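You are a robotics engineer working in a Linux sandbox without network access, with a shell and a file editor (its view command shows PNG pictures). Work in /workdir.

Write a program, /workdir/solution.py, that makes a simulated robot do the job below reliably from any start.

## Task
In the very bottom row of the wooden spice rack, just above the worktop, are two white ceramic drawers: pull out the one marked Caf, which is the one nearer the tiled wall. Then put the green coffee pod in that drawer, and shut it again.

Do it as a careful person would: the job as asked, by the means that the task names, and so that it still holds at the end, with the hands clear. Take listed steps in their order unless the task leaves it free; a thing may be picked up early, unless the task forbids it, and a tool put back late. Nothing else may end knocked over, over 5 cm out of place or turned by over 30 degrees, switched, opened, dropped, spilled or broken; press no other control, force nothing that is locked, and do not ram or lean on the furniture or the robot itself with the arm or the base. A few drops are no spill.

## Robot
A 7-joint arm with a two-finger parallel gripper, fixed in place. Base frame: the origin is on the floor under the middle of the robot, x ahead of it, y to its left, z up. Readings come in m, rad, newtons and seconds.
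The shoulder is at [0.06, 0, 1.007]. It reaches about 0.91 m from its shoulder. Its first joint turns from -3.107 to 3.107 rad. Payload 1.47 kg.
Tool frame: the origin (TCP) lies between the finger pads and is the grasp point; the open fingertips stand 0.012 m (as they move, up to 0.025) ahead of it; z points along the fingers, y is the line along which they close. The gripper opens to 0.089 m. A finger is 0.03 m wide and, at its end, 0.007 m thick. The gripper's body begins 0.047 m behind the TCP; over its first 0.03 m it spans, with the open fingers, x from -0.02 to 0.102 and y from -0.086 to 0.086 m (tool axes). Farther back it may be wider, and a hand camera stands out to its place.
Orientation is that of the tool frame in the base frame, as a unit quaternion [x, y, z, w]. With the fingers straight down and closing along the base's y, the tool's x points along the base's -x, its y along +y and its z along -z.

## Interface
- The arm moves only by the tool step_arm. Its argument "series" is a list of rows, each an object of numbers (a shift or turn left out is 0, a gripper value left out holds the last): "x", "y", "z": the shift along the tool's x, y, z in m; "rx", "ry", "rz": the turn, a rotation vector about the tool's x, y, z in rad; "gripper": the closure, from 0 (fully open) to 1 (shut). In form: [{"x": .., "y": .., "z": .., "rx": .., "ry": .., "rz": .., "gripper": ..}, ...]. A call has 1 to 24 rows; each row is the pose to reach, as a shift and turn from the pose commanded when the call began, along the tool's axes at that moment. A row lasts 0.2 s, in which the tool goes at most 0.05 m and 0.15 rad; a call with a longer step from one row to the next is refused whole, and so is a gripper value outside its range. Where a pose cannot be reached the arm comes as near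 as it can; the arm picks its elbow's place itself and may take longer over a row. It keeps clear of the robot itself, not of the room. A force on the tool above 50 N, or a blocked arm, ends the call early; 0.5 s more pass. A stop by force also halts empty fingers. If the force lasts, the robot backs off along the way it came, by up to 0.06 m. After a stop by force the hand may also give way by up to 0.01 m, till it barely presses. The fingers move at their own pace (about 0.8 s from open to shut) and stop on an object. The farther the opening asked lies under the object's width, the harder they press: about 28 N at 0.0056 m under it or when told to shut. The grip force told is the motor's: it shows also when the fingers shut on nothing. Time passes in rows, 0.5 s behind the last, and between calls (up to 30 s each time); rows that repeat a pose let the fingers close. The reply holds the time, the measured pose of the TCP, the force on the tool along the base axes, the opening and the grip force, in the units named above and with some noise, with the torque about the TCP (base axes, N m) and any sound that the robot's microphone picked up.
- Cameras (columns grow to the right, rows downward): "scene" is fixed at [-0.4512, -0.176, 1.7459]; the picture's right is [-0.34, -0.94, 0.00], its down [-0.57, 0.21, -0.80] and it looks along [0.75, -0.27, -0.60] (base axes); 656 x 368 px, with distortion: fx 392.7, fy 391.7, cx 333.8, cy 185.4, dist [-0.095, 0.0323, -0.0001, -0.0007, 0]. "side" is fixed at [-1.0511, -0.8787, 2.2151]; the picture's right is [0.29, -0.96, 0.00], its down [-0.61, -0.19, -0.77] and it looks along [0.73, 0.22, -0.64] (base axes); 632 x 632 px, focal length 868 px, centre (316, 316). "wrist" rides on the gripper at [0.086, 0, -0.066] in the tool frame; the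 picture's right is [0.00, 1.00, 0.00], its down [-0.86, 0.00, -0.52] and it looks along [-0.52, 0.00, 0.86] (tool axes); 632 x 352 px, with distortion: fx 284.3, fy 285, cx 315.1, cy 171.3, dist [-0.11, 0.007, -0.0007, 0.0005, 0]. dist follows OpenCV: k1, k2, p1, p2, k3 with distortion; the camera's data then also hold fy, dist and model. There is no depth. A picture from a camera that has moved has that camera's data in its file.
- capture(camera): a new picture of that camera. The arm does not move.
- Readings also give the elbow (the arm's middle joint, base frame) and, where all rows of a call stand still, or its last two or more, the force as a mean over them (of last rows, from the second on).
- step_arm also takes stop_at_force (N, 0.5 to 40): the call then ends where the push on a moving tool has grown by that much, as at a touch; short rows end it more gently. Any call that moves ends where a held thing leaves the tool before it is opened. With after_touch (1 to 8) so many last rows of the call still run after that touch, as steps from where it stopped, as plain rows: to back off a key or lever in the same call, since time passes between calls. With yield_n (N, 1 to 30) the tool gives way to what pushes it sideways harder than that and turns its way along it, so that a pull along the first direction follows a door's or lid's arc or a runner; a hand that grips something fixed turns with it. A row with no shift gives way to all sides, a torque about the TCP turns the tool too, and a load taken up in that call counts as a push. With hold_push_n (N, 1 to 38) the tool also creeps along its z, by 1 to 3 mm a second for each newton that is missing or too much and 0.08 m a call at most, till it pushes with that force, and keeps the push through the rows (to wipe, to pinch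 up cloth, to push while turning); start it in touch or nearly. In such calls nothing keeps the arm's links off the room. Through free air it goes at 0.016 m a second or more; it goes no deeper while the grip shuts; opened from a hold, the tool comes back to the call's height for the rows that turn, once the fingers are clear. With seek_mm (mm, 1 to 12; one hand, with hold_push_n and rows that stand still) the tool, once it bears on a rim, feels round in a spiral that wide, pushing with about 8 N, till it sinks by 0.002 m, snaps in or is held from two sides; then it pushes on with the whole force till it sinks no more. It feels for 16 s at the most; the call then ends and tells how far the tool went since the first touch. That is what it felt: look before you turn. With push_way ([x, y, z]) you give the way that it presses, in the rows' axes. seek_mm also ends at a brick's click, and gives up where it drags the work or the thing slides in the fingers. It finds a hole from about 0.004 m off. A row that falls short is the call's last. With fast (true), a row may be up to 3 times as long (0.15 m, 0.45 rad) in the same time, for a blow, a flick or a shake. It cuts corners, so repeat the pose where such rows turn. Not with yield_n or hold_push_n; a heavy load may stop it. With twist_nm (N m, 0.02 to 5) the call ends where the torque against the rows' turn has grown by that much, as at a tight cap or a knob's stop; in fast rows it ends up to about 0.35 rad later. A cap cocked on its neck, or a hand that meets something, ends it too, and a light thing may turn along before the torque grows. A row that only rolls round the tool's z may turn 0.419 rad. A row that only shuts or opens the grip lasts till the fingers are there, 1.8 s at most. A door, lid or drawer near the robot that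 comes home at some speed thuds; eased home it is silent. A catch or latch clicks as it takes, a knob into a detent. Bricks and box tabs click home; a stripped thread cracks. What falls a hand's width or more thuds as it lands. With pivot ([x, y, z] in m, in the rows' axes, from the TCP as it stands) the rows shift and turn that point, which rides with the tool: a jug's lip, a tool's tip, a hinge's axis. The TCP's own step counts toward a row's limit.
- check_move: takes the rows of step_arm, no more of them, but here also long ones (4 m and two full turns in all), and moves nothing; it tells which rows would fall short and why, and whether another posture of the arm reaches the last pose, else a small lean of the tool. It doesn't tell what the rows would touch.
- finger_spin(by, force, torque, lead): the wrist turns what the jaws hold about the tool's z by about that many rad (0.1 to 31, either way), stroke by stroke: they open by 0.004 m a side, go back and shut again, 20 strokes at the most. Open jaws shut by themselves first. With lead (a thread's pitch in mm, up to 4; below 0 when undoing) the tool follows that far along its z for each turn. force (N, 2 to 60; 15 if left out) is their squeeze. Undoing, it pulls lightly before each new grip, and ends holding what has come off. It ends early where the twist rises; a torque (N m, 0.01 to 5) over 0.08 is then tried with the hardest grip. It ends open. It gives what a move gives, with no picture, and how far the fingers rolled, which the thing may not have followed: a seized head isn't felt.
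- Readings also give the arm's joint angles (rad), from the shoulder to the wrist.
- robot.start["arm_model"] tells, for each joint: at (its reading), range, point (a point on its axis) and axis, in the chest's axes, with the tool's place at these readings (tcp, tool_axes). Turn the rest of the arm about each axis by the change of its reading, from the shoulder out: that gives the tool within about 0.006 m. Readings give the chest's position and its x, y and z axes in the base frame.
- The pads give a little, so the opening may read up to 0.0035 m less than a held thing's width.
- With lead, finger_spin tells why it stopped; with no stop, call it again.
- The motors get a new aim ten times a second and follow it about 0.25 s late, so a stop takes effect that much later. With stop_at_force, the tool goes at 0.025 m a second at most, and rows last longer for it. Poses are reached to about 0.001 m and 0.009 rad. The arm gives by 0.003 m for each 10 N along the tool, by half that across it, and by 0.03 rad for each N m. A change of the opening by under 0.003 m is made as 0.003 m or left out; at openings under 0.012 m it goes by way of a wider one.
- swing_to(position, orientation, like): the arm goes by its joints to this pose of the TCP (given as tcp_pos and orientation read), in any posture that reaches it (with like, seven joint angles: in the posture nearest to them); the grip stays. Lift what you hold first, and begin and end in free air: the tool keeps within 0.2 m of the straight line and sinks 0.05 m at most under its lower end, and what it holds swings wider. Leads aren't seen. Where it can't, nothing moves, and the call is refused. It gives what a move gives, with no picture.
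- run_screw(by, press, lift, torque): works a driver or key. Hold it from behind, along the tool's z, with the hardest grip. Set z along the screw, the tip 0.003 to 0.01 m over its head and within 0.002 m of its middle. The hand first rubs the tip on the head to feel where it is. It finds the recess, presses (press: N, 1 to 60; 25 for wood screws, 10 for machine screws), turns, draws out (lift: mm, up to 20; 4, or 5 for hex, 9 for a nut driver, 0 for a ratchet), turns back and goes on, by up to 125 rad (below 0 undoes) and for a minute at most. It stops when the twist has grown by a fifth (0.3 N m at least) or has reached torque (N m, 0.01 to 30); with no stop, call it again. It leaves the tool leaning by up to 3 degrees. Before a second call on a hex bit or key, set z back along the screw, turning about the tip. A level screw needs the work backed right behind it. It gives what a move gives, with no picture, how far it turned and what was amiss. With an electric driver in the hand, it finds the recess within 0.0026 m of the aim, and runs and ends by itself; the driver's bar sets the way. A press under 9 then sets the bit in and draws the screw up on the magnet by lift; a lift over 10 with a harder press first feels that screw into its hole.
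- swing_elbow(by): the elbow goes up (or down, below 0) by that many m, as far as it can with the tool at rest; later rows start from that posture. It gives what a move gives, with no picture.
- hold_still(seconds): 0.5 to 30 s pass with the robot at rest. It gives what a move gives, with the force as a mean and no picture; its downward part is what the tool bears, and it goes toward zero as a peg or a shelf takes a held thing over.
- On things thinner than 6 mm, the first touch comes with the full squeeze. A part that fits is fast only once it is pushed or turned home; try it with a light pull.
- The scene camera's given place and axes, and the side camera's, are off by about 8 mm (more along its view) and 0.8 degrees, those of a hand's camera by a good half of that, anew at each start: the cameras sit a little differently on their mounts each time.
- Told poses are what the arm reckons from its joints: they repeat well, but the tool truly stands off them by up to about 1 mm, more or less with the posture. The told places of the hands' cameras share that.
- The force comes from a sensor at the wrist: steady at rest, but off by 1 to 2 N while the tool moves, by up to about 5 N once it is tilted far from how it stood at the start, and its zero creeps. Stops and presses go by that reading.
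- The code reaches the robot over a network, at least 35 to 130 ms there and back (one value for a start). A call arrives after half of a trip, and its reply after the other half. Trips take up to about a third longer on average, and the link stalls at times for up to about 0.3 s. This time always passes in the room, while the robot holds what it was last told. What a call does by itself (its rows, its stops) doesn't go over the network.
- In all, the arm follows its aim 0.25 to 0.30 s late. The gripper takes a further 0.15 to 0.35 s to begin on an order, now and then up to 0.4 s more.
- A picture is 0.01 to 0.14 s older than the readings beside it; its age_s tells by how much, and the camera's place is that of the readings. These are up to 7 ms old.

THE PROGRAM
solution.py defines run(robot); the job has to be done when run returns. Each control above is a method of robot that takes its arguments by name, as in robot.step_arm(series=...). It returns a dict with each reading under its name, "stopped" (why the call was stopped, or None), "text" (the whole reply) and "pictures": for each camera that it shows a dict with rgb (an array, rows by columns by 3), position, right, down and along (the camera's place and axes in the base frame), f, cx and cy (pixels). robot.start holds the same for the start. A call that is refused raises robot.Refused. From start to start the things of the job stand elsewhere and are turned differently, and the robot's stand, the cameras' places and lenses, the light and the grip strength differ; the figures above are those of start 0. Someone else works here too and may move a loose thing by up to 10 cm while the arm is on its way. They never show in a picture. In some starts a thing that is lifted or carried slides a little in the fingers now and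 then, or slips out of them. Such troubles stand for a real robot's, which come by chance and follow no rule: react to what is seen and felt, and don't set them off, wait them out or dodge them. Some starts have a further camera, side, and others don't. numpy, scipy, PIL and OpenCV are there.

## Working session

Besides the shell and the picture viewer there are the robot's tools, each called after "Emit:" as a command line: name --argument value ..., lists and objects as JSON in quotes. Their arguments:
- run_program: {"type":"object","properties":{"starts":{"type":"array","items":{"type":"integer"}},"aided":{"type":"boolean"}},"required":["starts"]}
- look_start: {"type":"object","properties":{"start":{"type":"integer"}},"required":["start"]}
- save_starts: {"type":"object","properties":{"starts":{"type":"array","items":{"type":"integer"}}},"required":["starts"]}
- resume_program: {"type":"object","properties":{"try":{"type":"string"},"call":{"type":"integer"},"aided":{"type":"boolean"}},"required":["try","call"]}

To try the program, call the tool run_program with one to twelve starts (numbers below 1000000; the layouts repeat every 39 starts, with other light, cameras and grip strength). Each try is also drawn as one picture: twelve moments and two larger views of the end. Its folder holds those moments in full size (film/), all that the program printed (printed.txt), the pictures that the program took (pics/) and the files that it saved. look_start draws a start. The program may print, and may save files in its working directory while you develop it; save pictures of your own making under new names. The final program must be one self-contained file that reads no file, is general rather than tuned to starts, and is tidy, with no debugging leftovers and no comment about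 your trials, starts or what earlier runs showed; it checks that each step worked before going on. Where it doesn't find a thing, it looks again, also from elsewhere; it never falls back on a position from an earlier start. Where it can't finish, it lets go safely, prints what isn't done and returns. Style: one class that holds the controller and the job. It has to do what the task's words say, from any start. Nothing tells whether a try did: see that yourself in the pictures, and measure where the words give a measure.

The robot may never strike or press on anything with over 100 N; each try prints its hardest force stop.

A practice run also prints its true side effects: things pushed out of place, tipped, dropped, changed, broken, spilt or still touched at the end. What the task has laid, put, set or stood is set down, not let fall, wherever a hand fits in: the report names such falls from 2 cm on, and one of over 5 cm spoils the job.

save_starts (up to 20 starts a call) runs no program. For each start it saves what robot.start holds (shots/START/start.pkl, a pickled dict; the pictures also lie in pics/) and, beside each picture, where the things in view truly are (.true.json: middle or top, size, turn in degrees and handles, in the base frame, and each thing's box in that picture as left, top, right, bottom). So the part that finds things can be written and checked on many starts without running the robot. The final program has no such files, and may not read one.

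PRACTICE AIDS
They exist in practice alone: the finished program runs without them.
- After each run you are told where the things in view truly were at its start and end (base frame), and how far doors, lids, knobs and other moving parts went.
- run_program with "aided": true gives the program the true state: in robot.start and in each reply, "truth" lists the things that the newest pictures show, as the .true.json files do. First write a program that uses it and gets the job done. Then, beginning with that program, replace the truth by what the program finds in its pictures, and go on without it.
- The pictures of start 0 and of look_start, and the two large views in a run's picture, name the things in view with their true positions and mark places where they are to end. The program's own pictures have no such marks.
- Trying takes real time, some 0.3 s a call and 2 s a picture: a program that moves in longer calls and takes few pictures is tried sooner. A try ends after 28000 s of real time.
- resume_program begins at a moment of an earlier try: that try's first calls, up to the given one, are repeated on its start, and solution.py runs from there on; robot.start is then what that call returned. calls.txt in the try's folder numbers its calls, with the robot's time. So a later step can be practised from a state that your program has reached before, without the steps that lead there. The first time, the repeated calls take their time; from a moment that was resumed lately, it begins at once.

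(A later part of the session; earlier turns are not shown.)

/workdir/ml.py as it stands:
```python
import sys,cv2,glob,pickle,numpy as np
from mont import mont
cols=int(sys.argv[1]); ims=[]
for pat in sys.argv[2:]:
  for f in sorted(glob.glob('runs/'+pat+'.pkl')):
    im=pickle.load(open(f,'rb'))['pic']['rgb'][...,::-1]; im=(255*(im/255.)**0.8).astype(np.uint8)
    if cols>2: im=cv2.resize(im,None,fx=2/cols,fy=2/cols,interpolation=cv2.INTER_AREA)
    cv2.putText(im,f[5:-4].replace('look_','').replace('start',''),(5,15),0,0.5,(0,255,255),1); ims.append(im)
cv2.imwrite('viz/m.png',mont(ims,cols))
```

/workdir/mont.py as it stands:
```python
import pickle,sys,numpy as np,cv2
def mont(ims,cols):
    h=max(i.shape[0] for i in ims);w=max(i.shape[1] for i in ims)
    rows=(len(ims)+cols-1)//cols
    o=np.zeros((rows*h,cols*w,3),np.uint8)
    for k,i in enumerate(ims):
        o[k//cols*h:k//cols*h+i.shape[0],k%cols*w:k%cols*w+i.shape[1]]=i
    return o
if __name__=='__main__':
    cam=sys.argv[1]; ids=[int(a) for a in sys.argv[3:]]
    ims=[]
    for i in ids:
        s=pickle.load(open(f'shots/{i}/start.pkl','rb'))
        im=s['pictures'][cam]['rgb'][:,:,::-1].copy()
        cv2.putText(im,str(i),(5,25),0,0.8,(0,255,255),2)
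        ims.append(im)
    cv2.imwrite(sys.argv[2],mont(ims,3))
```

Emit:
run_program --starts '[1,39,42,44,48,59,60,61,64,65,68,12]'

```text
start 1: the program ran to its end; ended at 136 s after 89 calls; force stops 0; side effects: none; picture: runs/016_start1/film.png
truly, at the start (base frame, m): ceramic drawer marked Caf middle [0.499, -0.6, 1.069], slid to 0.0 (shut 0.0, open 0.085); coffee pod middle [0.201, -0.558, 0.932], turned 33.0 degrees
truly, at the end (base frame, m): ceramic drawer marked Caf middle [0.499, -0.6, 1.069], slid to 0.0 (shut 0.0, open 0.085); coffee pod middle [0.517, -0.643, 1.047], turned -11.0 degrees; spice jar middle [0.475, -0.395, 1.182], turned -94.0 degrees; spice jar middle [0.478, -0.456, 1.182], turned -95.0 degrees; spice jar middle [0.474, -0.521, 1.182], turned -95.0 degrees; spice jar middle [0.527, -0.393, 1.182], turned -93.0 degrees; ceramic drawer marked Th middle [0.499, -0.441, 1.069], slid to 0.0 (shut 0.0, open 0.085); spice jar middle [0.474, -0.585, 1.182], turned -103.0 degrees; dishwasher tablet middle [0.126, -0.61, 0.928], turned 172.0 degrees; spice jar middle [0.527, -0.46, 1.182], turned -77.0 degrees; spice jar middle [0.528, -0.521, 1.182], turned -98.0 degrees; dishwasher tablet middle [0.081, -0.63, 0.928], turned -169.0 degrees; dishwasher tablet middle [0.036, -0.61, 0.928], turned 173.0 degrees; ceramic drawer marked Cumin middle [0.498, -0.401, 1.413], slid to 0.0 (shut 0.0, open 0.085); spice jar middle [0.479, -0.644, 1.182], turned -103.0 degrees; ceramic drawer marked Sauge middle [0.498, -0.48, 1.413], slid to 0.0 (shut 0.0, open 0.085)
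truly, parts that move: ceramic drawer marked Caf slides from 0 (shut) to 85 (open) mm: 0 at the start, 0 to 85 on the way, 0 at the end; ceramic drawer marked Cumin slides from 0 (shut) to 85 (open) mm: 0 at the start, 0 to 0 on the way, 0 at the end; ceramic drawer marked Sauge slides from 0 (shut) to 85 (open) mm: 0 at the start, 0 to 0 on the way, 0 at the end; ceramic drawer marked Th slides from 0 (shut) to 85 (open) mm: 0 at the start, 0 to 0 on the way, 0 at the end; ceramic drawer marked Tilleul slides from 0 (shut) to 85 (open) mm: 0 at the start, 0 to 0 on the way, 0 at the end
RACK middle [ 0.4998 -0.6006] yaw 0.07

start 39: the program ran to its end; ended at 125 s after 81 calls; force stops 0; side effects: none; picture: runs/016_start39/film.png
truly, at the start (base frame, m): ceramic drawer marked Caf middle [0.349, -0.75, 1.069], slid to 0.0 (shut 0.0, open 0.085); coffee pod middle [-0.012, -0.592, 0.932], turned -90.0 degrees; spice jar middle [0.325, -0.545, 1.182], turned -94.0 degrees; ceramic drawer marked Cumin middle [0.348, -0.551, 1.413], slid to 0.0 (shut 0.0, open 0.085); spice jar middle [0.377, -0.543, 1.182], turned -93.0 degrees; spice jar middle [0.328, -0.606, 1.182], turned -95.0 degrees
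truly, at the end (base frame, m): ceramic drawer marked Caf middle [0.349, -0.75, 1.069], slid to -0.0 (shut 0.0, open 0.085); coffee pod middle [0.367, -0.8, 1.047], turned -111.0 degrees; spice jar middle [0.325, -0.545, 1.182], turned -94.0 degrees; spice jar middle [0.328, -0.606, 1.182], turned -95.0 degrees; spice jar middle [0.324, -0.671, 1.182], turned -95.0 degrees; dishwasher tablet middle [0.002, -0.76, 0.928], turned 172.0 degrees; ceramic drawer marked Th middle [0.349, -0.591, 1.069], slid to 0.0 (shut 0.0, open 0.085); spice jar middle [0.377, -0.543, 1.182], turned -93.0 degrees; spice jar middle [0.324, -0.735, 1.182], turned -103.0 degrees; spice jar middle [0.377, -0.61, 1.182], turned -77.0 degrees; dishwasher tablet middle [-0.088, -0.76, 0.928], turned 173.0 degrees; dishwasher tablet middle [-0.043, -0.78, 0.928], turned -169.0 degrees; spice jar middle [0.378, -0.671, 1.182], turned -98.0 degrees; ceramic drawer marked Cumin middle [0.348, -0.551, 1.413], slid to 0.0 (shut 0.0, open 0.085); spice jar middle [0.329, -0.794, 1.182], turned -103.0 degrees; ceramic drawer marked Sauge middle [0.348, -0.63, 1.413], slid to 0.0 (shut 0.0, open 0.085)
truly, parts that move: ceramic drawer marked Caf slides from 0 (shut) to 85 (open) mm: 0 at the start, 0 to 85 on the way, -0 at the end; ceramic drawer marked Cumin slides from 0 (shut) to 85 (open) mm: 0 at the start, 0 to 0 on the way, 0 at the end; ceramic drawer marked Sauge slides from 0 (shut) to 85 (open) mm: 0 at the start, 0 to 0 on the way, 0 at the end; ceramic drawer marked Th slides from 0 (shut) to 85 (open) mm: 0 at the start, 0 to 0 on the way, 0 at the end; ceramic drawer marked Sel slides from 0 (shut) to 85 (open) mm: 0 at the start, 0 to 0 on the way, 0 at the end; ceramic drawer marked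 Tilleul slides from 0 (shut) to 85 (open) mm: 0 at the start, 0 to 0 on the way, 0 at the end
RACK middle [ 0.3493 -0.7501] yaw 0.21
! glide 112.7 [-0.0097  0.0059  1.0656] False heard: thud | stopped in row 20: the force on the tool changed by as much

start 42: the program ran to its end; ended at 137 s after 89 calls; force stops 0; side effects: none; picture: runs/016_start42/film.png
truly, at the start (base frame, m): ceramic drawer marked Caf middle [0.499, -0.6, 1.069], slid to 0.0 (shut 0.0, open 0.085); coffee pod middle [0.269, -0.435, 0.932], turned -171.0 degrees; spice jar middle [0.475, -0.395, 1.182], turned -94.0 degrees; ceramic drawer marked Cumin middle [0.498, -0.401, 1.413], slid to 0.0 (shut 0.0, open 0.085); spice jar middle [0.478, -0.456, 1.182], turned -95.0 degrees; ceramic drawer marked Sauge middle [0.498, -0.48, 1.413], slid to 0.0 (shut 0.0, open 0.085); spice jar middle [0.527, -0.393, 1.182], turned -93.0 degrees; spice jar middle [0.474, -0.521, 1.182], turned -95.0 degrees; spice jar middle [0.527, -0.46, 1.182], turned -77.0 degrees; ceramic drawer marked Sel middle [0.499, -0.441, 1.534], slid to 0.0 (shut 0.0, open 0.085)
truly, at the end (base frame, m): ceramic drawer marked Caf middle [0.499, -0.6, 1.069], slid to -0.0 (shut 0.0, open 0.085); coffee pod middle [0.512, -0.636, 1.047], turned 154.0 degrees; spice jar middle [0.475, -0.395, 1.182], turned -94.0 degrees; spice jar middle [0.478, -0.456, 1.182], turned -95.0 degrees; spice jar middle [0.474, -0.521, 1.182], turned -95.0 degrees; spice jar middle [0.527, -0.393, 1.182], turned -93.0 degrees; ceramic drawer marked Th middle [0.499, -0.441, 1.069], slid to 0.0 (shut 0.0, open 0.085); dishwasher tablet middle [0.144, -0.61, 0.928], turned 172.0 degrees; spice jar middle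 [0.474, -0.585, 1.182], turned -103.0 degrees; spice jar middle [0.527, -0.46, 1.182], turned -77.0 degrees; dishwasher tablet middle [0.099, -0.63, 0.928], turned -169.0 degrees; dishwasher tablet middle [0.054, -0.61, 0.928], turned 173.0 degrees; spice jar middle [0.528, -0.521, 1.182], turned -98.0 degrees; ceramic drawer marked Cumin middle [0.498, -0.401, 1.413], slid to 0.0 (shut 0.0, open 0.085); spice jar middle [0.479, -0.644, 1.182], turned -103.0 degrees; ceramic drawer marked Sauge middle [0.498, -0.48, 1.413], slid to 0.0 (shut 0.0, open 0.085)
truly, parts that move: ceramic drawer marked Caf slides from 0 (shut) to 85 (open) mm: 0 at the start, 0 to 85 on the way, -0 at the end; ceramic drawer marked Cumin slides from 0 (shut) to 85 (open) mm: 0 at the start, 0 to 0 on the way, 0 at the end; ceramic drawer marked Sauge slides from 0 (shut) to 85 (open) mm: 0 at the start, 0 to 0 on the way, 0 at the end; ceramic drawer marked Sel slides from 0 (shut) to 85 (open) mm: 0 at the start, 0 to 0 on the way, 0 at the end; ceramic drawer marked Th slides from 0 (shut) to 85 (open) mm: 0 at the start, 0 to 0 on the way, 0 at the end; ceramic drawer marked Tilleul slides from 0 (shut) to 85 (open) mm: 0 at the start, 0 to 0 on the way, 0 at the end
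RACK middle [ 0.4968 -0.5983] yaw -0.23

start 44: the program ran to its end; ended at 156 s after 99 calls; force stops 0; side effects: none; picture: runs/016_start44/film.png
truly, at the start (base frame, m): ceramic drawer marked Caf middle [0.7, 0.349, 1.069], slid to 0.0 (shut 0.0, open 0.085); coffee pod middle [0.484, 0.032, 0.932], turned -1.0 degrees
truly, at the end (base frame, m): ceramic drawer marked Caf middle [0.7, 0.349, 1.069], slid to -0.0 (shut 0.0, open 0.085); coffee pod middle [0.742, 0.368, 1.047], turned -22.0 degrees; spice jar middle [0.495, 0.325, 1.182], turned -4.0 degrees; spice jar middle [0.556, 0.328, 1.182], turned -5.0 degrees; spice jar middle [0.621, 0.324, 1.182], turned -5.0 degrees; dishwasher tablet middle [0.652, -0.1, 0.928], turned -98.0 degrees; spice jar middle [0.493, 0.377, 1.182], turned -3.0 degrees; ceramic drawer marked Th middle [0.541, 0.349, 1.069], slid to 0.0 (shut 0.0, open 0.085); spice jar middle [0.685, 0.325, 1.182], turned -12.0 degrees; spice jar middle [0.56, 0.377, 1.182], turned 13.0 degrees; spice jar middle [0.621, 0.378, 1.182], turned -8.0 degrees; dishwasher tablet middle [0.672, -0.145, 0.928], turned -79.0 degrees; ceramic drawer marked Cumin middle [0.501, 0.349, 1.413], slid to 0.0 (shut 0.0, open 0.085); dishwasher tablet middle [0.652, -0.19, 0.928], turned -97.0 degrees; spice jar middle [0.744, 0.329, 1.182], turned -13.0 degrees; ceramic drawer marked Sauge middle [0.58, 0.349, 1.413], slid to 0.0 (shut 0.0, open 0.085)
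truly, parts that move: ceramic drawer marked Caf slides from 0 (shut) to 85 (open) mm: 0 at the start, 0 to 85 on the way, -0 at the end; ceramic drawer marked Cumin slides from 0 (shut) to 85 (open) mm: 0 at the start, 0 to 0 on the way, 0 at the end; ceramic drawer marked Sauge slides from 0 (shut) to 85 (open) mm: 0 at the start, 0 to 0 on the way, 0 at the end; ceramic drawer marked Th slides from 0 (shut) to 85 (open) mm: 0 at the start, 0 to 0 on the way, 0 at the end; ceramic drawer marked Tilleul slides from 0 (shut) to 85 (open) mm: 0 at the start, 0 to 0 on the way, 0 at the end
RACK middle [0.7004 0.3494] yaw 89.91

start 48: the program ran to its end; ended at 156 s after 93 calls; force stops 0; side effects: none; picture: runs/016_start48/film.png
truly, at the start (base frame, m): ceramic drawer marked Caf middle [0.777, -0.212, 1.069], slid to 0.0 (shut 0.0, open 0.085); coffee pod middle [0.233, -0.218, 0.932], turned -139.0 degrees; microwave timer dial middle [0.626, 0.173, 1.351], turned to -0.0 degrees (shut 0.0, open 300.0); microwave power dial middle [0.626, 0.173, 1.466], turned to 180.0 degrees (shut 0.0, open 180.0); ceramic drawer marked Cumin middle [0.636, -0.072, 1.413], slid to 0.0 (shut 0.0, open 0.085); spice jar middle [0.615, -0.085, 1.182], turned -49.0 degrees; oven temperature dial middle [0.627, 0.205, 1.129], turned to 0.0 degrees (shut 0.0, open 260.0); spice jar middle [0.651, -0.047, 1.182], turned -48.0 degrees; spice jar middle [0.66, -0.125, 1.182], turned -50.0 degrees; ceramic drawer marked Sauge middle [0.692, -0.128, 1.413], slid to 0.0 (shut 0.0, open 0.085); spice jar middle [0.698, -0.094, 1.182], turned -32.0 degrees
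truly, at the end (base frame, m): ceramic drawer marked Caf middle [0.777, -0.212, 1.069], slid to -0.0 (shut 0.0, open 0.085); coffee pod middle [0.816, -0.228, 1.047], turned 118.0 degrees; spice jar middle [0.615, -0.085, 1.182], turned -49.0 degrees; spice jar middle [0.66, -0.125, 1.182], turned -50.0 degrees; spice jar middle [0.704, -0.174, 1.182], turned -50.0 degrees; spice jar middle [0.651, -0.047, 1.182], turned -48.0 degrees; ceramic drawer marked Th middle [0.664, -0.1, 1.069], slid to 0.0 (shut 0.0, open 0.085); spice jar middle [0.749, -0.219, 1.182], turned -57.0 degrees; spice jar middle [0.698, -0.094, 1.182], turned -32.0 degrees; dishwasher tablet middle [0.51, -0.494, 0.928], turned -143.0 degrees; spice jar middle [0.742, -0.137, 1.182], turned -53.0 degrees; dishwasher tablet middle [0.492, -0.54, 0.928], turned -124.0 degrees; ceramic drawer marked Cumin middle [0.636, -0.072, 1.413], slid to 0.0 (shut 0.0, open 0.085); dishwasher tablet middle [0.446, -0.558, 0.928], turned -142.0 degrees; spice jar middle [0.794, -0.257, 1.182], turned -58.0 degrees; ceramic drawer marked Sauge middle [0.692, -0.128, 1.413], slid to 0.0 (shut 0.0, open 0.085)
truly, parts that move: ceramic drawer marked Caf slides from 0 (shut) to 85 (open) mm: 0 at the start, 0 to 85 on the way, -0 at the end; microwave timer dial turns from 0 (shut) to 300 (open) degrees: -0 at the start, -0 to -0 on the way, -0 at the end; microwave power dial turns from 0 (shut) to 180 (open) degrees: 180 at the start, 180 to 180 on the way, 180 at the end; ceramic drawer marked Cumin slides from 0 (shut) to 85 (open) mm: 0 at the start, 0 to 0 on the way, 0 at the end; oven temperature dial turns from 0 (shut) to 260 (open) degrees: 0 at the start, 0 to 0 on the way, 0 at the end; ceramic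 drawer marked Sauge slides from 0 (shut) to 85 (open) mm: 0 at the start, 0 to 0 on the way, 0 at the end; ceramic drawer marked Sel slides from 0 (shut) to 85 (open) mm: 0 at the start, 0 to 0 on the way, 0 at the end; ceramic drawer marked Th slides from 0 (shut) to 85 (open) mm: 0 at the start, 0 to 0 on the way, 0 at the end
RACK middle [ 0.7773 -0.2137] yaw 44.57

start 59: the program ran to its end; ended at 131 s after 87 calls; force stops 0; side effects: none; picture: runs/016_start59/film.png
truly, at the start (base frame, m): ceramic drawer marked Caf middle [0.742, -0.248, 1.069], slid to 0.0 (shut 0.0, open 0.085); coffee pod middle [0.258, -0.455, 0.932], turned -139.0 degrees; spice jar middle [0.58, -0.12, 1.182], turned -49.0 degrees; ceramic drawer marked Cumin middle [0.601, -0.108, 1.413], slid to 0.0 (shut 0.0, open 0.085); spice jar middle [0.625, -0.161, 1.182], turned -50.0 degrees; spice jar middle [0.615, -0.082, 1.182], turned -48.0 degrees; ceramic drawer marked Sauge middle [0.656, -0.163, 1.413], slid to 0.0 (shut 0.0, open 0.085)
truly, at the end (base frame, m): ceramic drawer marked Caf middle [0.742, -0.248, 1.069], slid to -0.0 (shut 0.0, open 0.085); coffee pod middle [0.784, -0.271, 1.047], turned -158.0 degrees; spice jar middle [0.58, -0.12, 1.182], turned -49.0 degrees; spice jar middle [0.625, -0.161, 1.182], turned -50.0 degrees; spice jar middle [0.668, -0.21, 1.182], turned -50.0 degrees; ceramic drawer marked Th middle [0.629, -0.135, 1.069], slid to 0.0 (shut 0.0, open 0.085); spice jar middle [0.615, -0.082, 1.182], turned -48.0 degrees; spice jar middle [0.714, -0.254, 1.182], turned -57.0 degrees; spice jar middle [0.663, -0.129, 1.182], turned -32.0 degrees; dishwasher tablet middle [0.468, -0.537, 0.928], turned -143.0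 degrees; spice jar middle [0.706, -0.172, 1.182], turned -53.0 degrees; dishwasher tablet middle [0.45, -0.582, 0.928], turned -124.0 degrees; ceramic drawer marked Cumin middle [0.601, -0.108, 1.413], slid to 0.0 (shut 0.0, open 0.085); dishwasher tablet middle [0.404, -0.6, 0.928], turned -142.0 degrees; spice jar middle [0.759, -0.293, 1.182], turned -58.0 degrees; ceramic drawer marked Sauge middle [0.656, -0.163, 1.413], slid to 0.0 (shut 0.0, open 0.085)
truly, parts that move: ceramic drawer marked Caf slides from 0 (shut) to 85 (open) mm: 0 at the start, 0 to 85 on the way, -0 at the end; ceramic drawer marked Cumin slides from 0 (shut) to 85 (open) mm: 0 at the start, 0 to 0 on the way, 0 at the end; ceramic drawer marked Sauge slides from 0 (shut) to 85 (open) mm: 0 at the start, 0 to 0 on the way, 0 at the end; ceramic drawer marked Th slides from 0 (shut) to 85 (open) mm: 0 at the start, 0 to 0 on the way, 0 at the end; ceramic drawer marked Tilleul slides from 0 (shut) to 85 (open) mm: 0 at the start, 0 to 0 on the way, 0 at the end; ceramic drawer marked Sel slides from 0 (shut) to 85 (open) mm: 0 at the start, 0 to 0 on the way, 0 at the end; plate drawer slides from 0 (shut) to 410 (open) mm: 0 at the start, 0 to 0 on the way, 0 at the end
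RACK middle [ 0.7419 -0.2486] yaw 45.06

start 60: the program ran to its end; ended at 133 s after 82 calls; force stops 0; side effects: none; picture: runs/016_start60/film.png
truly, at the start (base frame, m): ceramic drawer marked Caf middle [0.399, -0.7, 1.069], slid to 0.0 (shut 0.0, open 0.085); coffee pod middle [0.231, -0.661, 0.932], turned 8.0 degrees; spice jar middle [0.375, -0.495, 1.182], turned -94.0 degrees; ceramic drawer marked Cumin middle [0.398, -0.501, 1.413], slid to 0.0 (shut 0.0, open 0.085); spice jar middle [0.378, -0.556, 1.182], turned -95.0 degrees; spice jar middle [0.427, -0.493, 1.182], turned -93.0 degrees; ceramic drawer marked Sauge middle [0.398, -0.58, 1.413], slid to 0.0 (shut 0.0, open 0.085)
truly, at the end (base frame, m): ceramic drawer marked Caf middle [0.399, -0.7, 1.069], slid to -0.0 (shut 0.0, open 0.085); coffee pod middle [0.409, -0.731, 1.047], turned 29.0 degrees; spice jar middle [0.375, -0.495, 1.182], turned -94.0 degrees; spice jar middle [0.378, -0.556, 1.182], turned -95.0 degrees; spice jar middle [0.374, -0.621, 1.182], turned -95.0 degrees; dishwasher tablet middle [0.045, -0.71, 0.928], turned 172.0 degrees; spice jar middle [0.374, -0.685, 1.182], turned -103.0 degrees; ceramic drawer marked Th middle [0.399, -0.541, 1.069], slid to 0.0 (shut 0.0, open 0.085); spice jar middle [0.427, -0.493, 1.182], turned -93.0 degrees; spice jar middle [0.427, -0.56, 1.182], turned -77.0 degrees; dishwasher tablet middle [0.0, -0.73, 0.928], turned -169.0 degrees; dishwasher tablet middle [-0.045, -0.71, 0.928], turned 173.0 degrees; spice jar middle [0.428, -0.621, 1.182], turned -98.0 degrees; ceramic drawer marked Cumin middle [0.398, -0.501, 1.413], slid to 0.0 (shut 0.0, open 0.085); spice jar middle [0.379, -0.744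, 1.182], turned -103.0 degrees; ceramic drawer marked Sauge middle [0.398, -0.58, 1.413], slid to 0.0 (shut 0.0, open 0.085)
truly, parts that move: ceramic drawer marked Caf slides from 0 (shut) to 85 (open) mm: 0 at the start, 0 to 85 on the way, -0 at the end; ceramic drawer marked Cumin slides from 0 (shut) to 85 (open) mm: 0 at the start, 0 to 0 on the way, 0 at the end; ceramic drawer marked Sauge slides from 0 (shut) to 85 (open) mm: 0 at the start, 0 to 0 on the way, 0 at the end; ceramic drawer marked Th slides from 0 (shut) to 85 (open) mm: 0 at the start, 0 to 0 on the way, 0 at the end; ceramic drawer marked Tilleul slides from 0 (shut) to 85 (open) mm: 0 at the start, 0 to 0 on the way, 0 at the end; ceramic drawer marked Sel slides from 0 (shut) to 85 (open) mm: 0 at the start, 0 to 0 on the way, 0 at the end
RACK middle [ 0.3983 -0.7011] yaw 0.20

start 61: the program ran to its end; ended at 143 s after 89 calls; force stops 0; side effects: none; picture: runs/016_start61/film.png
truly, at the start (base frame, m): ceramic drawer marked Caf middle [0.499, -0.6, 1.069], slid to 0.0 (shut 0.0, open 0.085); coffee pod middle [0.313, -0.246, 0.932], turned -110.0 degrees; spice jar middle [0.475, -0.395, 1.182], turned -94.0 degrees; ceramic drawer marked Cumin middle [0.498, -0.401, 1.413], slid to 0.0 (shut 0.0, open 0.085); spice jar middle [0.478, -0.456, 1.182], turned -95.0 degrees; ceramic drawer marked Sauge middle [0.498, -0.48, 1.413], slid to 0.0 (shut 0.0, open 0.085); spice jar middle [0.527, -0.393, 1.182], turned -93.0 degrees; spice jar middle [0.474, -0.521, 1.182], turned -95.0 degrees; spice jar middle [0.527, -0.46, 1.182], turned -77.0 degrees; ceramic drawer marked Sel middle [0.499, -0.441, 1.534], slid to 0.0 (shut 0.0, open 0.085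)
truly, at the end (base frame, m): ceramic drawer marked Caf middle [0.499, -0.6, 1.069], slid to -0.0 (shut 0.0, open 0.085); coffee pod middle [0.512, -0.641, 1.047], turned -180.0 degrees; spice jar middle [0.475, -0.395, 1.182], turned -94.0 degrees; spice jar middle [0.478, -0.456, 1.182], turned -95.0 degrees; spice jar middle [0.474, -0.521, 1.182], turned -95.0 degrees; dishwasher tablet middle [0.05, -0.546, 0.928], turned 172.0 degrees; ceramic drawer marked Th middle [0.499, -0.441, 1.069], slid to 0.0 (shut 0.0, open 0.085); spice jar middle [0.527, -0.393, 1.182], turned -93.0 degrees; spice jar middle [0.474, -0.585, 1.182], turned -103.0 degrees; spice jar middle [0.527, -0.46, 1.182], turned -77.0 degrees; dishwasher tablet middle [0.005, -0.566, 0.928], turned -169.0 degrees; spice jar middle [0.528, -0.521, 1.182], turned -98.0 degrees; dishwasher tablet middle [-0.04, -0.546, 0.928], turned 173.0 degrees; ceramic drawer marked Cumin middle [0.498, -0.401, 1.413], slid to 0.0 (shut 0.0, open 0.085); spice jar middle [0.479, -0.644, 1.182], turned -103.0 degrees; ceramic drawer marked Sauge middle [0.498, -0.48, 1.413], slid to 0.0 (shut 0.0, open 0.085)
truly, parts that move: ceramic drawer marked Caf slides from 0 (shut) to 85 (open) mm: 0 at the start, 0 to 85 on the way, -0 at the end; ceramic drawer marked Cumin slides from 0 (shut) to 85 (open) mm: 0 at the start, 0 to 0 on the way, 0 at the end; ceramic drawer marked Sauge slides from 0 (shut) to 85 (open) mm: 0 at the start, 0 to 0 on the way, 0 at the end; ceramic drawer marked Sel slides from 0 (shut) to 85 (open) mm: 0 at the start, 0 to 0 on the way, 0 at the end; ceramic drawer marked Th slides from 0 (shut) to 85 (open) mm: 0 at the start, 0 to 0 on the way, 0 at the end; ceramic drawer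 marked Tilleul slides from 0 (shut) to 85 (open) mm: 0 at the start, 0 to 0 on the way, 0 at the end
RACK middle [ 0.4978 -0.5988] yaw 0.04

start 64: the program ran to its end; ended at 154 s after 103 calls; force stops 0; side effects: none; picture: runs/016_start64/film.png
truly, at the start (base frame, m): ceramic drawer marked Caf middle [0.812, -0.177, 1.069], slid to 0.0 (shut 0.0, open 0.085); coffee pod middle [0.549, -0.168, 0.932], turned 118.0 degrees
truly, at the end (base frame, m): ceramic drawer marked Caf middle [0.812, -0.177, 1.069], slid to 0.0 (shut 0.0, open 0.085); coffee pod middle [0.849, -0.2, 1.047], turned 111.0 degrees; spice jar middle [0.651, -0.05, 1.182], turned -49.0 degrees; spice jar middle [0.696, -0.09, 1.182], turned -50.0 degrees; spice jar middle [0.739, -0.139, 1.182], turned -50.0 degrees; ceramic drawer marked Th middle [0.7, -0.064, 1.069], slid to 0.0 (shut 0.0, open 0.085); spice jar middle [0.686, -0.011, 1.182], turned -48.0 degrees; spice jar middle [0.784, -0.184, 1.182], turned -57.0 degrees; spice jar middle [0.733, -0.058, 1.182], turned -32.0 degrees; dishwasher tablet middle [0.536, -0.468, 0.928], turned -143.0 degrees; spice jar middle [0.777, -0.101, 1.182], turned -53.0 degrees; dishwasher tablet middle [0.519, -0.514, 0.928], turned -124.0 degrees; ceramic drawer marked Cumin middle [0.671, -0.037, 1.413], slid to 0.0 (shut 0.0, open 0.085); spice jar middle [0.829, -0.222, 1.182], turned -58.0 degrees; dishwasher tablet middle [0.473, -0.532, 0.928], turned -142.0 degrees; ceramic drawer marked Sauge middle [0.727, -0.092, 1.413], slid to 0.0 (shut 0.0, open 0.085)
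truly, parts that move: ceramic drawer marked Caf slides from 0 (shut) to 85 (open) mm: 0 at the start, 0 to 85 on the way, 0 at the end; ceramic drawer marked Cumin slides from 0 (shut) to 85 (open) mm: 0 at the start, 0 to 0 on the way, 0 at the end; ceramic drawer marked Sauge slides from 0 (shut) to 85 (open) mm: 0 at the start, 0 to 0 on the way, 0 at the end; ceramic drawer marked Th slides from 0 (shut) to 85 (open) mm: 0 at the start, 0 to 0 on the way, 0 at the end; ceramic drawer marked Tilleul slides from 0 (shut) to 85 (open) mm: 0 at the start, 0 to 0 on the way, 0 at the end
RACK middle [ 0.813  -0.1785] yaw 44.90

start 65: the program ran to its end; ended at 132 s after 82 calls; force stops 0; side effects: none; picture: runs/016_start65/film.png
truly, at the start (base frame, m): ceramic drawer marked Caf middle [0.777, -0.212, 1.069], slid to 0.0 (shut 0.0, open 0.085); coffee pod middle [0.216, -0.463, 0.932], turned 160.0 degrees; spice jar middle [0.615, -0.085, 1.182], turned -49.0 degrees; ceramic drawer marked Cumin middle [0.636, -0.072, 1.413], slid to 0.0 (shut 0.0, open 0.085); spice jar middle [0.66, -0.125, 1.182], turned -50.0 degrees; spice jar middle [0.651, -0.047, 1.182], turned -48.0 degrees; ceramic drawer marked Sauge middle [0.692, -0.128, 1.413], slid to 0.0 (shut 0.0, open 0.085)
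truly, at the end (base frame, m): ceramic drawer marked Caf middle [0.777, -0.212, 1.069], slid to -0.0 (shut 0.0, open 0.085); coffee pod middle [0.82, -0.234, 1.047], turned 169.0 degrees; spice jar middle [0.615, -0.085, 1.182], turned -49.0 degrees; spice jar middle [0.66, -0.125, 1.182], turned -50.0 degrees; spice jar middle [0.704, -0.174, 1.182], turned -50.0 degrees; spice jar middle [0.651, -0.047, 1.182], turned -48.0 degrees; ceramic drawer marked Th middle [0.664, -0.1, 1.069], slid to 0.0 (shut 0.0, open 0.085); spice jar middle [0.749, -0.219, 1.182], turned -57.0 degrees; spice jar middle [0.698, -0.094, 1.182], turned -32.0 degrees; dishwasher tablet middle [0.447, -0.517, 0.928], turned -143.0 degrees; spice jar middle [0.742, -0.137, 1.182], turned -53.0 degrees; ceramic drawer marked Cumin middle [0.636, -0.072, 1.413], slid to 0.0 (shut 0.0, open 0.085); dishwasher tablet middle [0.429, -0.563, 0.928], turned -124.0 degrees; spice jar middle [0.794, -0.257, 1.182], turned -58.0 degrees; ceramic drawer marked Sauge middle [0.692, -0.128, 1.413], slid to 0.0 (shut 0.0, open 0.085); spice jar middle [0.787, -0.178, 1.182], turned -48.0 degrees
truly, parts that move: ceramic drawer marked Caf slides from 0 (shut) to 85 (open) mm: 0 at the start, 0 to 85 on the way, -0 at the end; ceramic drawer marked Cumin slides from 0 (shut) to 85 (open) mm: 0 at the start, 0 to 0 on the way, 0 at the end; ceramic drawer marked Sauge slides from 0 (shut) to 85 (open) mm: 0 at the start, 0 to 0 on the way, 0 at the end; ceramic drawer marked Th slides from 0 (shut) to 85 (open) mm: 0 at the start, 0 to 0 on the way, 0 at the end; ceramic drawer marked Tilleul slides from 0 (shut) to 85 (open) mm: 0 at the start, 0 to 0 on the way, 0 at the end; ceramic drawer marked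 Sel slides from 0 (shut) to 85 (open) mm: 0 at the start, 0 to 0 on the way, 0 at the end; plate drawer slides from 0 (shut) to 410 (open) mm: 0 at the start, 0 to 0 on the way, 0 at the end
RACK middle [ 0.7762 -0.2118] yaw 44.98

start 68: the program ran to its end; ended at 140 s after 115 calls; force stops 0; side effects: none; picture: runs/016_start68/film.png
truly, at the start (base frame, m): ceramic drawer marked Caf middle [0.499, -0.6, 1.069], slid to 0.0 (shut 0.0, open 0.085); coffee pod middle [0.36, -0.597, 0.932], turned 60.0 degrees; spice jar middle [0.475, -0.395, 1.182], turned -94.0 degrees; ceramic drawer marked Cumin middle [0.498, -0.401, 1.413], slid to 0.0 (shut 0.0, open 0.085); spice jar middle [0.478, -0.456, 1.182], turned -95.0 degrees; ceramic drawer marked Sauge middle [0.498, -0.48, 1.413], slid to 0.0 (shut 0.0, open 0.085); spice jar middle [0.527, -0.393, 1.182], turned -93.0 degrees; spice jar middle [0.474, -0.521, 1.182], turned -95.0 degrees
truly, at the end (base frame, m): ceramic drawer marked Caf middle [0.499, -0.6, 1.069], slid to 0.0 (shut 0.0, open 0.085); coffee pod middle [0.407, -0.517, 0.932], turned 58.0 degrees; spice jar middle [0.475, -0.395, 1.182], turned -94.0 degrees; spice jar middle [0.478, -0.456, 1.182], turned -95.0 degrees; spice jar middle [0.474, -0.521, 1.182], turned -95.0 degrees; spice jar middle [0.527, -0.393, 1.182], turned -93.0 degrees; ceramic drawer marked Th middle [0.499, -0.441, 1.069], slid to 0.0 (shut 0.0, open 0.085); spice jar middle [0.474, -0.585, 1.182], turned -103.0 degrees; dishwasher tablet middle [0.138, -0.61, 0.928], turned 172.0 degrees; spice jar middle [0.527, -0.46, 1.182], turned -77.0 degrees; spice jar middle [0.528, -0.521, 1.182], turned -98.0 degrees; dishwasher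 tablet middle [0.093, -0.63, 0.928], turned -169.0 degrees; dishwasher tablet middle [0.048, -0.61, 0.928], turned 173.0 degrees; ceramic drawer marked Cumin middle [0.498, -0.401, 1.413], slid to 0.0 (shut 0.0, open 0.085); spice jar middle [0.479, -0.644, 1.182], turned -103.0 degrees; ceramic drawer marked Sauge middle [0.498, -0.48, 1.413], slid to 0.0 (shut 0.0, open 0.085)
truly, parts that move: ceramic drawer marked Caf slides from 0 (shut) to 85 (open) mm: 0 at the start, 0 to 0 on the way, 0 at the end; ceramic drawer marked Cumin slides from 0 (shut) to 85 (open) mm: 0 at the start, 0 to 0 on the way, 0 at the end; ceramic drawer marked Sauge slides from 0 (shut) to 85 (open) mm: 0 at the start, 0 to 0 on the way, 0 at the end; ceramic drawer marked Th slides from 0 (shut) to 85 (open) mm: 0 at the start, 0 to 0 on the way, 0 at the end; ceramic drawer marked Tilleul slides from 0 (shut) to 85 (open) mm: 0 at the start, 0 to 0 on the way, 0 at the end; ceramic drawer marked Sel slides from 0 (shut) to 85 (open) mm: 0 at the start, 0 to 0 on the way, 0 at the end
RACK middle [ 0.4992 -0.599 ] yaw -0.01
Stopped because the pod lies where the hand cannot take it. Not done: pulling out the drawer, putting the pod in it, shutting the drawer.

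start 12: the program ran to its end; ended at 146 s after 89 calls; force stops 0; side effects: none; picture: runs/016_start12/film.png
truly, at the start (base frame, m): ceramic drawer marked Caf middle [0.75, 0.399, 1.069], slid to 0.0 (shut 0.0, open 0.085); coffee pod middle [0.524, -0.059, 0.932], turned -79.0 degrees; spice jar middle [0.545, 0.375, 1.182], turned -4.0 degrees; ceramic drawer marked Cumin middle [0.551, 0.399, 1.413], slid to 0.0 (shut 0.0, open 0.085)
truly, at the end (base frame, m): ceramic drawer marked Caf middle [0.75, 0.399, 1.069], slid to -0.0 (shut 0.0, open 0.085); coffee pod middle [0.793, 0.41, 1.047], turned -131.0 degrees; spice jar middle [0.545, 0.375, 1.182], turned -4.0 degrees; spice jar middle [0.606, 0.378, 1.182], turned -5.0 degrees; spice jar middle [0.671, 0.374, 1.182], turned -5.0 degrees; ceramic drawer marked Th middle [0.59, 0.399, 1.069], slid to 0.0 (shut 0.0, open 0.085); spice jar middle [0.543, 0.427, 1.182], turned -3.0 degrees; dishwasher tablet middle [0.76, 0.036, 0.928], turned -98.0 degrees; spice jar middle [0.735, 0.375, 1.182], turned -12.0 degrees; spice jar middle [0.61, 0.427, 1.182], turned 13.0 degrees; dishwasher tablet middle [0.78, -0.009, 0.928], turned -79.0 degrees; spice jar middle [0.671, 0.428, 1.182], turned -8.0 degrees; dishwasher tablet middle [0.76, -0.054, 0.928], turned -97.0 degrees; ceramic drawer marked Cumin middle [0.551, 0.399, 1.413], slid to 0.0 (shut 0.0, open 0.085); spice jar middle [0.794, 0.379, 1.182], turned -13.0 degrees; ceramic drawer marked Sauge middle [0.629, 0.399, 1.413], slid to 0.0 (shut 0.0, open 0.085)
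truly, parts that move: ceramic drawer marked Caf slides from 0 (shut) to 85 (open) mm: 0 at the start, 0 to 85 on the way, -0 at the end; ceramic drawer marked Cumin slides from 0 (shut) to 85 (open) mm: 0 at the start, 0 to 0 on the way, 0 at the end; ceramic drawer marked Sauge slides from 0 (shut) to 85 (open) mm: 0 at the start, 0 to 0 on the way, 0 at the end; ceramic drawer marked Th slides from 0 (shut) to 85 (open) mm: 0 at the start, 0 to 0 on the way, 0 at the end; ceramic drawer marked Sel slides from 0 (shut) to 85 (open) mm: 0 at the start, 0 to 0 on the way, 0 at the end; ceramic drawer marked Tilleul slides from 0 (shut) to 85 (open) mm: 0 at the start, 0 to 0 on the way, 0 at the end; plate drawer slides from 0 (shut) to 410 (open) mm: 0 at the start, 0 to 0 on the way, 0 at the end; dishwasher program dial turns from 0 (shut) to 240 (open) degrees: 0 at the start, 0 to 0 on the way, 0 at the end
RACK middle [0.7502 0.3971] yaw 89.95
```

```bash
cd /workdir && cut -c1-250 runs/016_start68/log.txt | sed -n 12,50p; python3 ml.py 3 '016_start68/look_0[5-9]*' '016_start68/look_1[0-3]*'
```

```text
swing t=21.3 p=[-0.2599  0.1997  1.2502] z=[-0.   -0.5  -0.87] F=[ 0.2  0.1 -0.3] gap=0.0887 q=[-1.2 -0.5 -0.   1.9 -0.2  1.3  0.4] ->True 
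## spot_pod [-0.0622  0.004 ] travel 0.0000 cpu 0.0
## find_pod [-0.0622  0.004 ] travel 0.0000 cpu 0.1
## plan_grasp None travel 0.0000 cpu 0.0
grip t=24.0 p=[-0.2599  0.1997  1.2502] z=[-0.   -0.5  -0.87] F=[ 0.2  0.  -0.1] gap=0.06 q=[-1.2 -0.5 -0.   1.9 -0.2  1.3  0.4] ->None 
## plan_grasp (120, -10) travel 0.0000 cpu 0.1
swing t=29.5 p=[-0.0706  0.0177  1.0316] z=[ 0.09 -0.15 -0.99] F=[-0.   0.2 -0.1] gap=0.06 q=[-0.7  0.5 -0.6  1.2  0.3  1.3  2.9] ->True 
## spot_pod [-0.062   0.0032] travel 0.0000 cpu 0.0
glide t=32.1 p=[-0.0662  0.011   0.9884] z=[ 0.09 -0.15 -0.99] F=[-0.1  0.2  0.2] gap=0.06 q=[-0.7  0.6 -0.6  1.3  0.4  1.2  2.9] ->True 
glide t=34.3 p=[-0.0638  0.0059  0.9527] z=[ 0.09 -0.15 -0.99] F=[-0.2 -0.   0.3] gap=0.06 q=[-0.7  0.6 -0.6  1.4  0.4  1.1  2.9] ->True 
## spot_pod [-0.0122  0.082 ] travel 0.0000 cpu 0.0
grip t=36.3 p=[-0.0638  0.0059  0.9529] z=[ 0.09 -0.15 -0.98] F=[-0.2  0.3  0.2] gap=0.06 q=[-0.7  0.6 -0.6  1.4  0.4  1.1  2.9] ->None 
glide t=38.4 p=[-0.0703  0.0182  1.0312] z=[ 0.09 -0.15 -0.98] F=[-0.1  0.1  0. ] gap=0.06 q=[-0.7  0.5 -0.6  1.3  0.3  1.3  2.9] ->True 
## pick None travel 0.0000 cpu 0.4
grip t=39.8 p=[-0.0703  0.0181  1.0314] z=[ 0.09 -0.15 -0.98] F=[-0.2 -0.1  0.1] gap=0.0887 q=[-0.7  0.5 -0.6  1.3  0.3  1.3  2.9] ->None 
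swing t=45.1 p=[-0.2607  0.2003  1.2496] z=[ 0.   -0.5  -0.87] F=[0.2 0.1 0.1] gap=0.0887 q=[-1.2 -0.5 -0.   1.9 -0.2  1.3  0.4] ->True 
## spot_pod [-0.0156  0.0828] travel 0.0000 cpu 0.1
## find_pod [-0.0156  0.0828] travel 0.0000 cpu 0.1
## plan_grasp None travel 0.0000 cpu 0.0
grip t=47.8 p=[-0.2604  0.2001  1.2499] z=[ 0.   -0.5  -0.87] F=[ 0.1 -0.1 -0.1] gap=0.06 q=[-1.2 -0.5 -0.   1.9 -0.2  1.3  0.4] ->None 
## plan_grasp (195, -20) travel 0.0000 cpu 0.1
swing t=50.9 p=[-0.0475  0.0743  1.0292] z=[ 0.33  0.09 -0.94] F=[-0.1  0.1  0.4] gap=0.06 q=[-1.2  0.4  0.   1.4  0.4  1.3  1.6] ->True 
## spot_pod [-0.0141  0.0832] travel 0.0000 cpu 0.0
glide t=53.5 p=[-0.0318  0.0785  0.9885] z=[ 0.33  0.09 -0.94] F=[0.2 0.1 0.5] gap=0.06 q=[-1.1  0.4  0.   1.4  0.4  1.2  1.6] ->True 
glide t=55.7 p=[-0.0197  0.0819  0.9538] z=[ 0.33  0.09 -0.94] F=[-0.2  0.2  0.3] gap=0.06 q=[-1.1  0.5  0.   1.5  0.4  1.1  1.6] ->True 
## spot_pod [0.1118 0.3658] travel 0.0000 cpu 0.0
grip t=57.8 p=[-0.02    0.0818  0.954 ] z=[ 0.33  0.09 -0.94] F=[-0.3 -0.   0.1] gap=0.06 q=[-1.1  0.5  0.   1.5  0.4  1.1  1.6] ->None 
glide t=59.8 p=[-0.0468  0.0748  1.03  ] z=[ 0.33  0.09 -0.94] F=[-0.   0.1  0.2] gap=0.06 q=[-1.1  0.4 -0.   1.4  0.4  1.3  1.6] ->True 
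## pick None travel 0.0000 cpu 0.3
grip t=61.3 p=[-0.047   0.0745  1.0289] z=[ 0.33  0.09 -0.94] F=[-0.1  0.1 -0.1] gap=0.0887 q=[-1.1  0.4 -0.   1.4  0.4  1.3  1.6] ->None 
swing t=64.5 p=[-0.2602  0.2006  1.2504] z=[ 0.01 -0.51 -0.86] F=[ 0.   0.  -0.1] gap=0.0887 q=[-1.2 -0.5 -0.   1.9 -0.2  1.3  0.4] ->True 
## spot_pod [-0.0161  0.0829] travel 0.0000 cpu 0.1
## find_pod [-0.0161  0.0829] travel 0.0000 cpu 0.1
## plan_grasp None travel 0.0000 cpu 0.0
grip t=67.2 p=[-0.2597  0.2003  1.2501] z=[-0.   -0.5  -0.86] F=[ 0.1 -0.5 -0.1] gap=0.06 q=[-1.2 -0.5 -0.   1.9 -0.2  1.3  0.4] ->None 
## plan_grasp (195, -20) travel 0.0000 cpu 0.1
swing t=70.5 p=[-0.0484  0.0743  1.0292] z=[ 0.33  0.09 -0.94] F=[-0.1 -0.2  0.3] gap=0.06 q=[-1.2  0.4  0.   1.4  0.4  1.3  1.6] ->True 
## spot_pod [-0.0144  0.0835] travel 0.0000 cpu 0.0
glide t=73.1 p=[-0.0323  0.0791  0.9884] z=[ 0.33  0.09 -0.94] F=[0.1 0.2 0.4] gap=0.06 q=[-1.1  0.4  0.   1.5  0.4  1.2  1.6] ->True 
```

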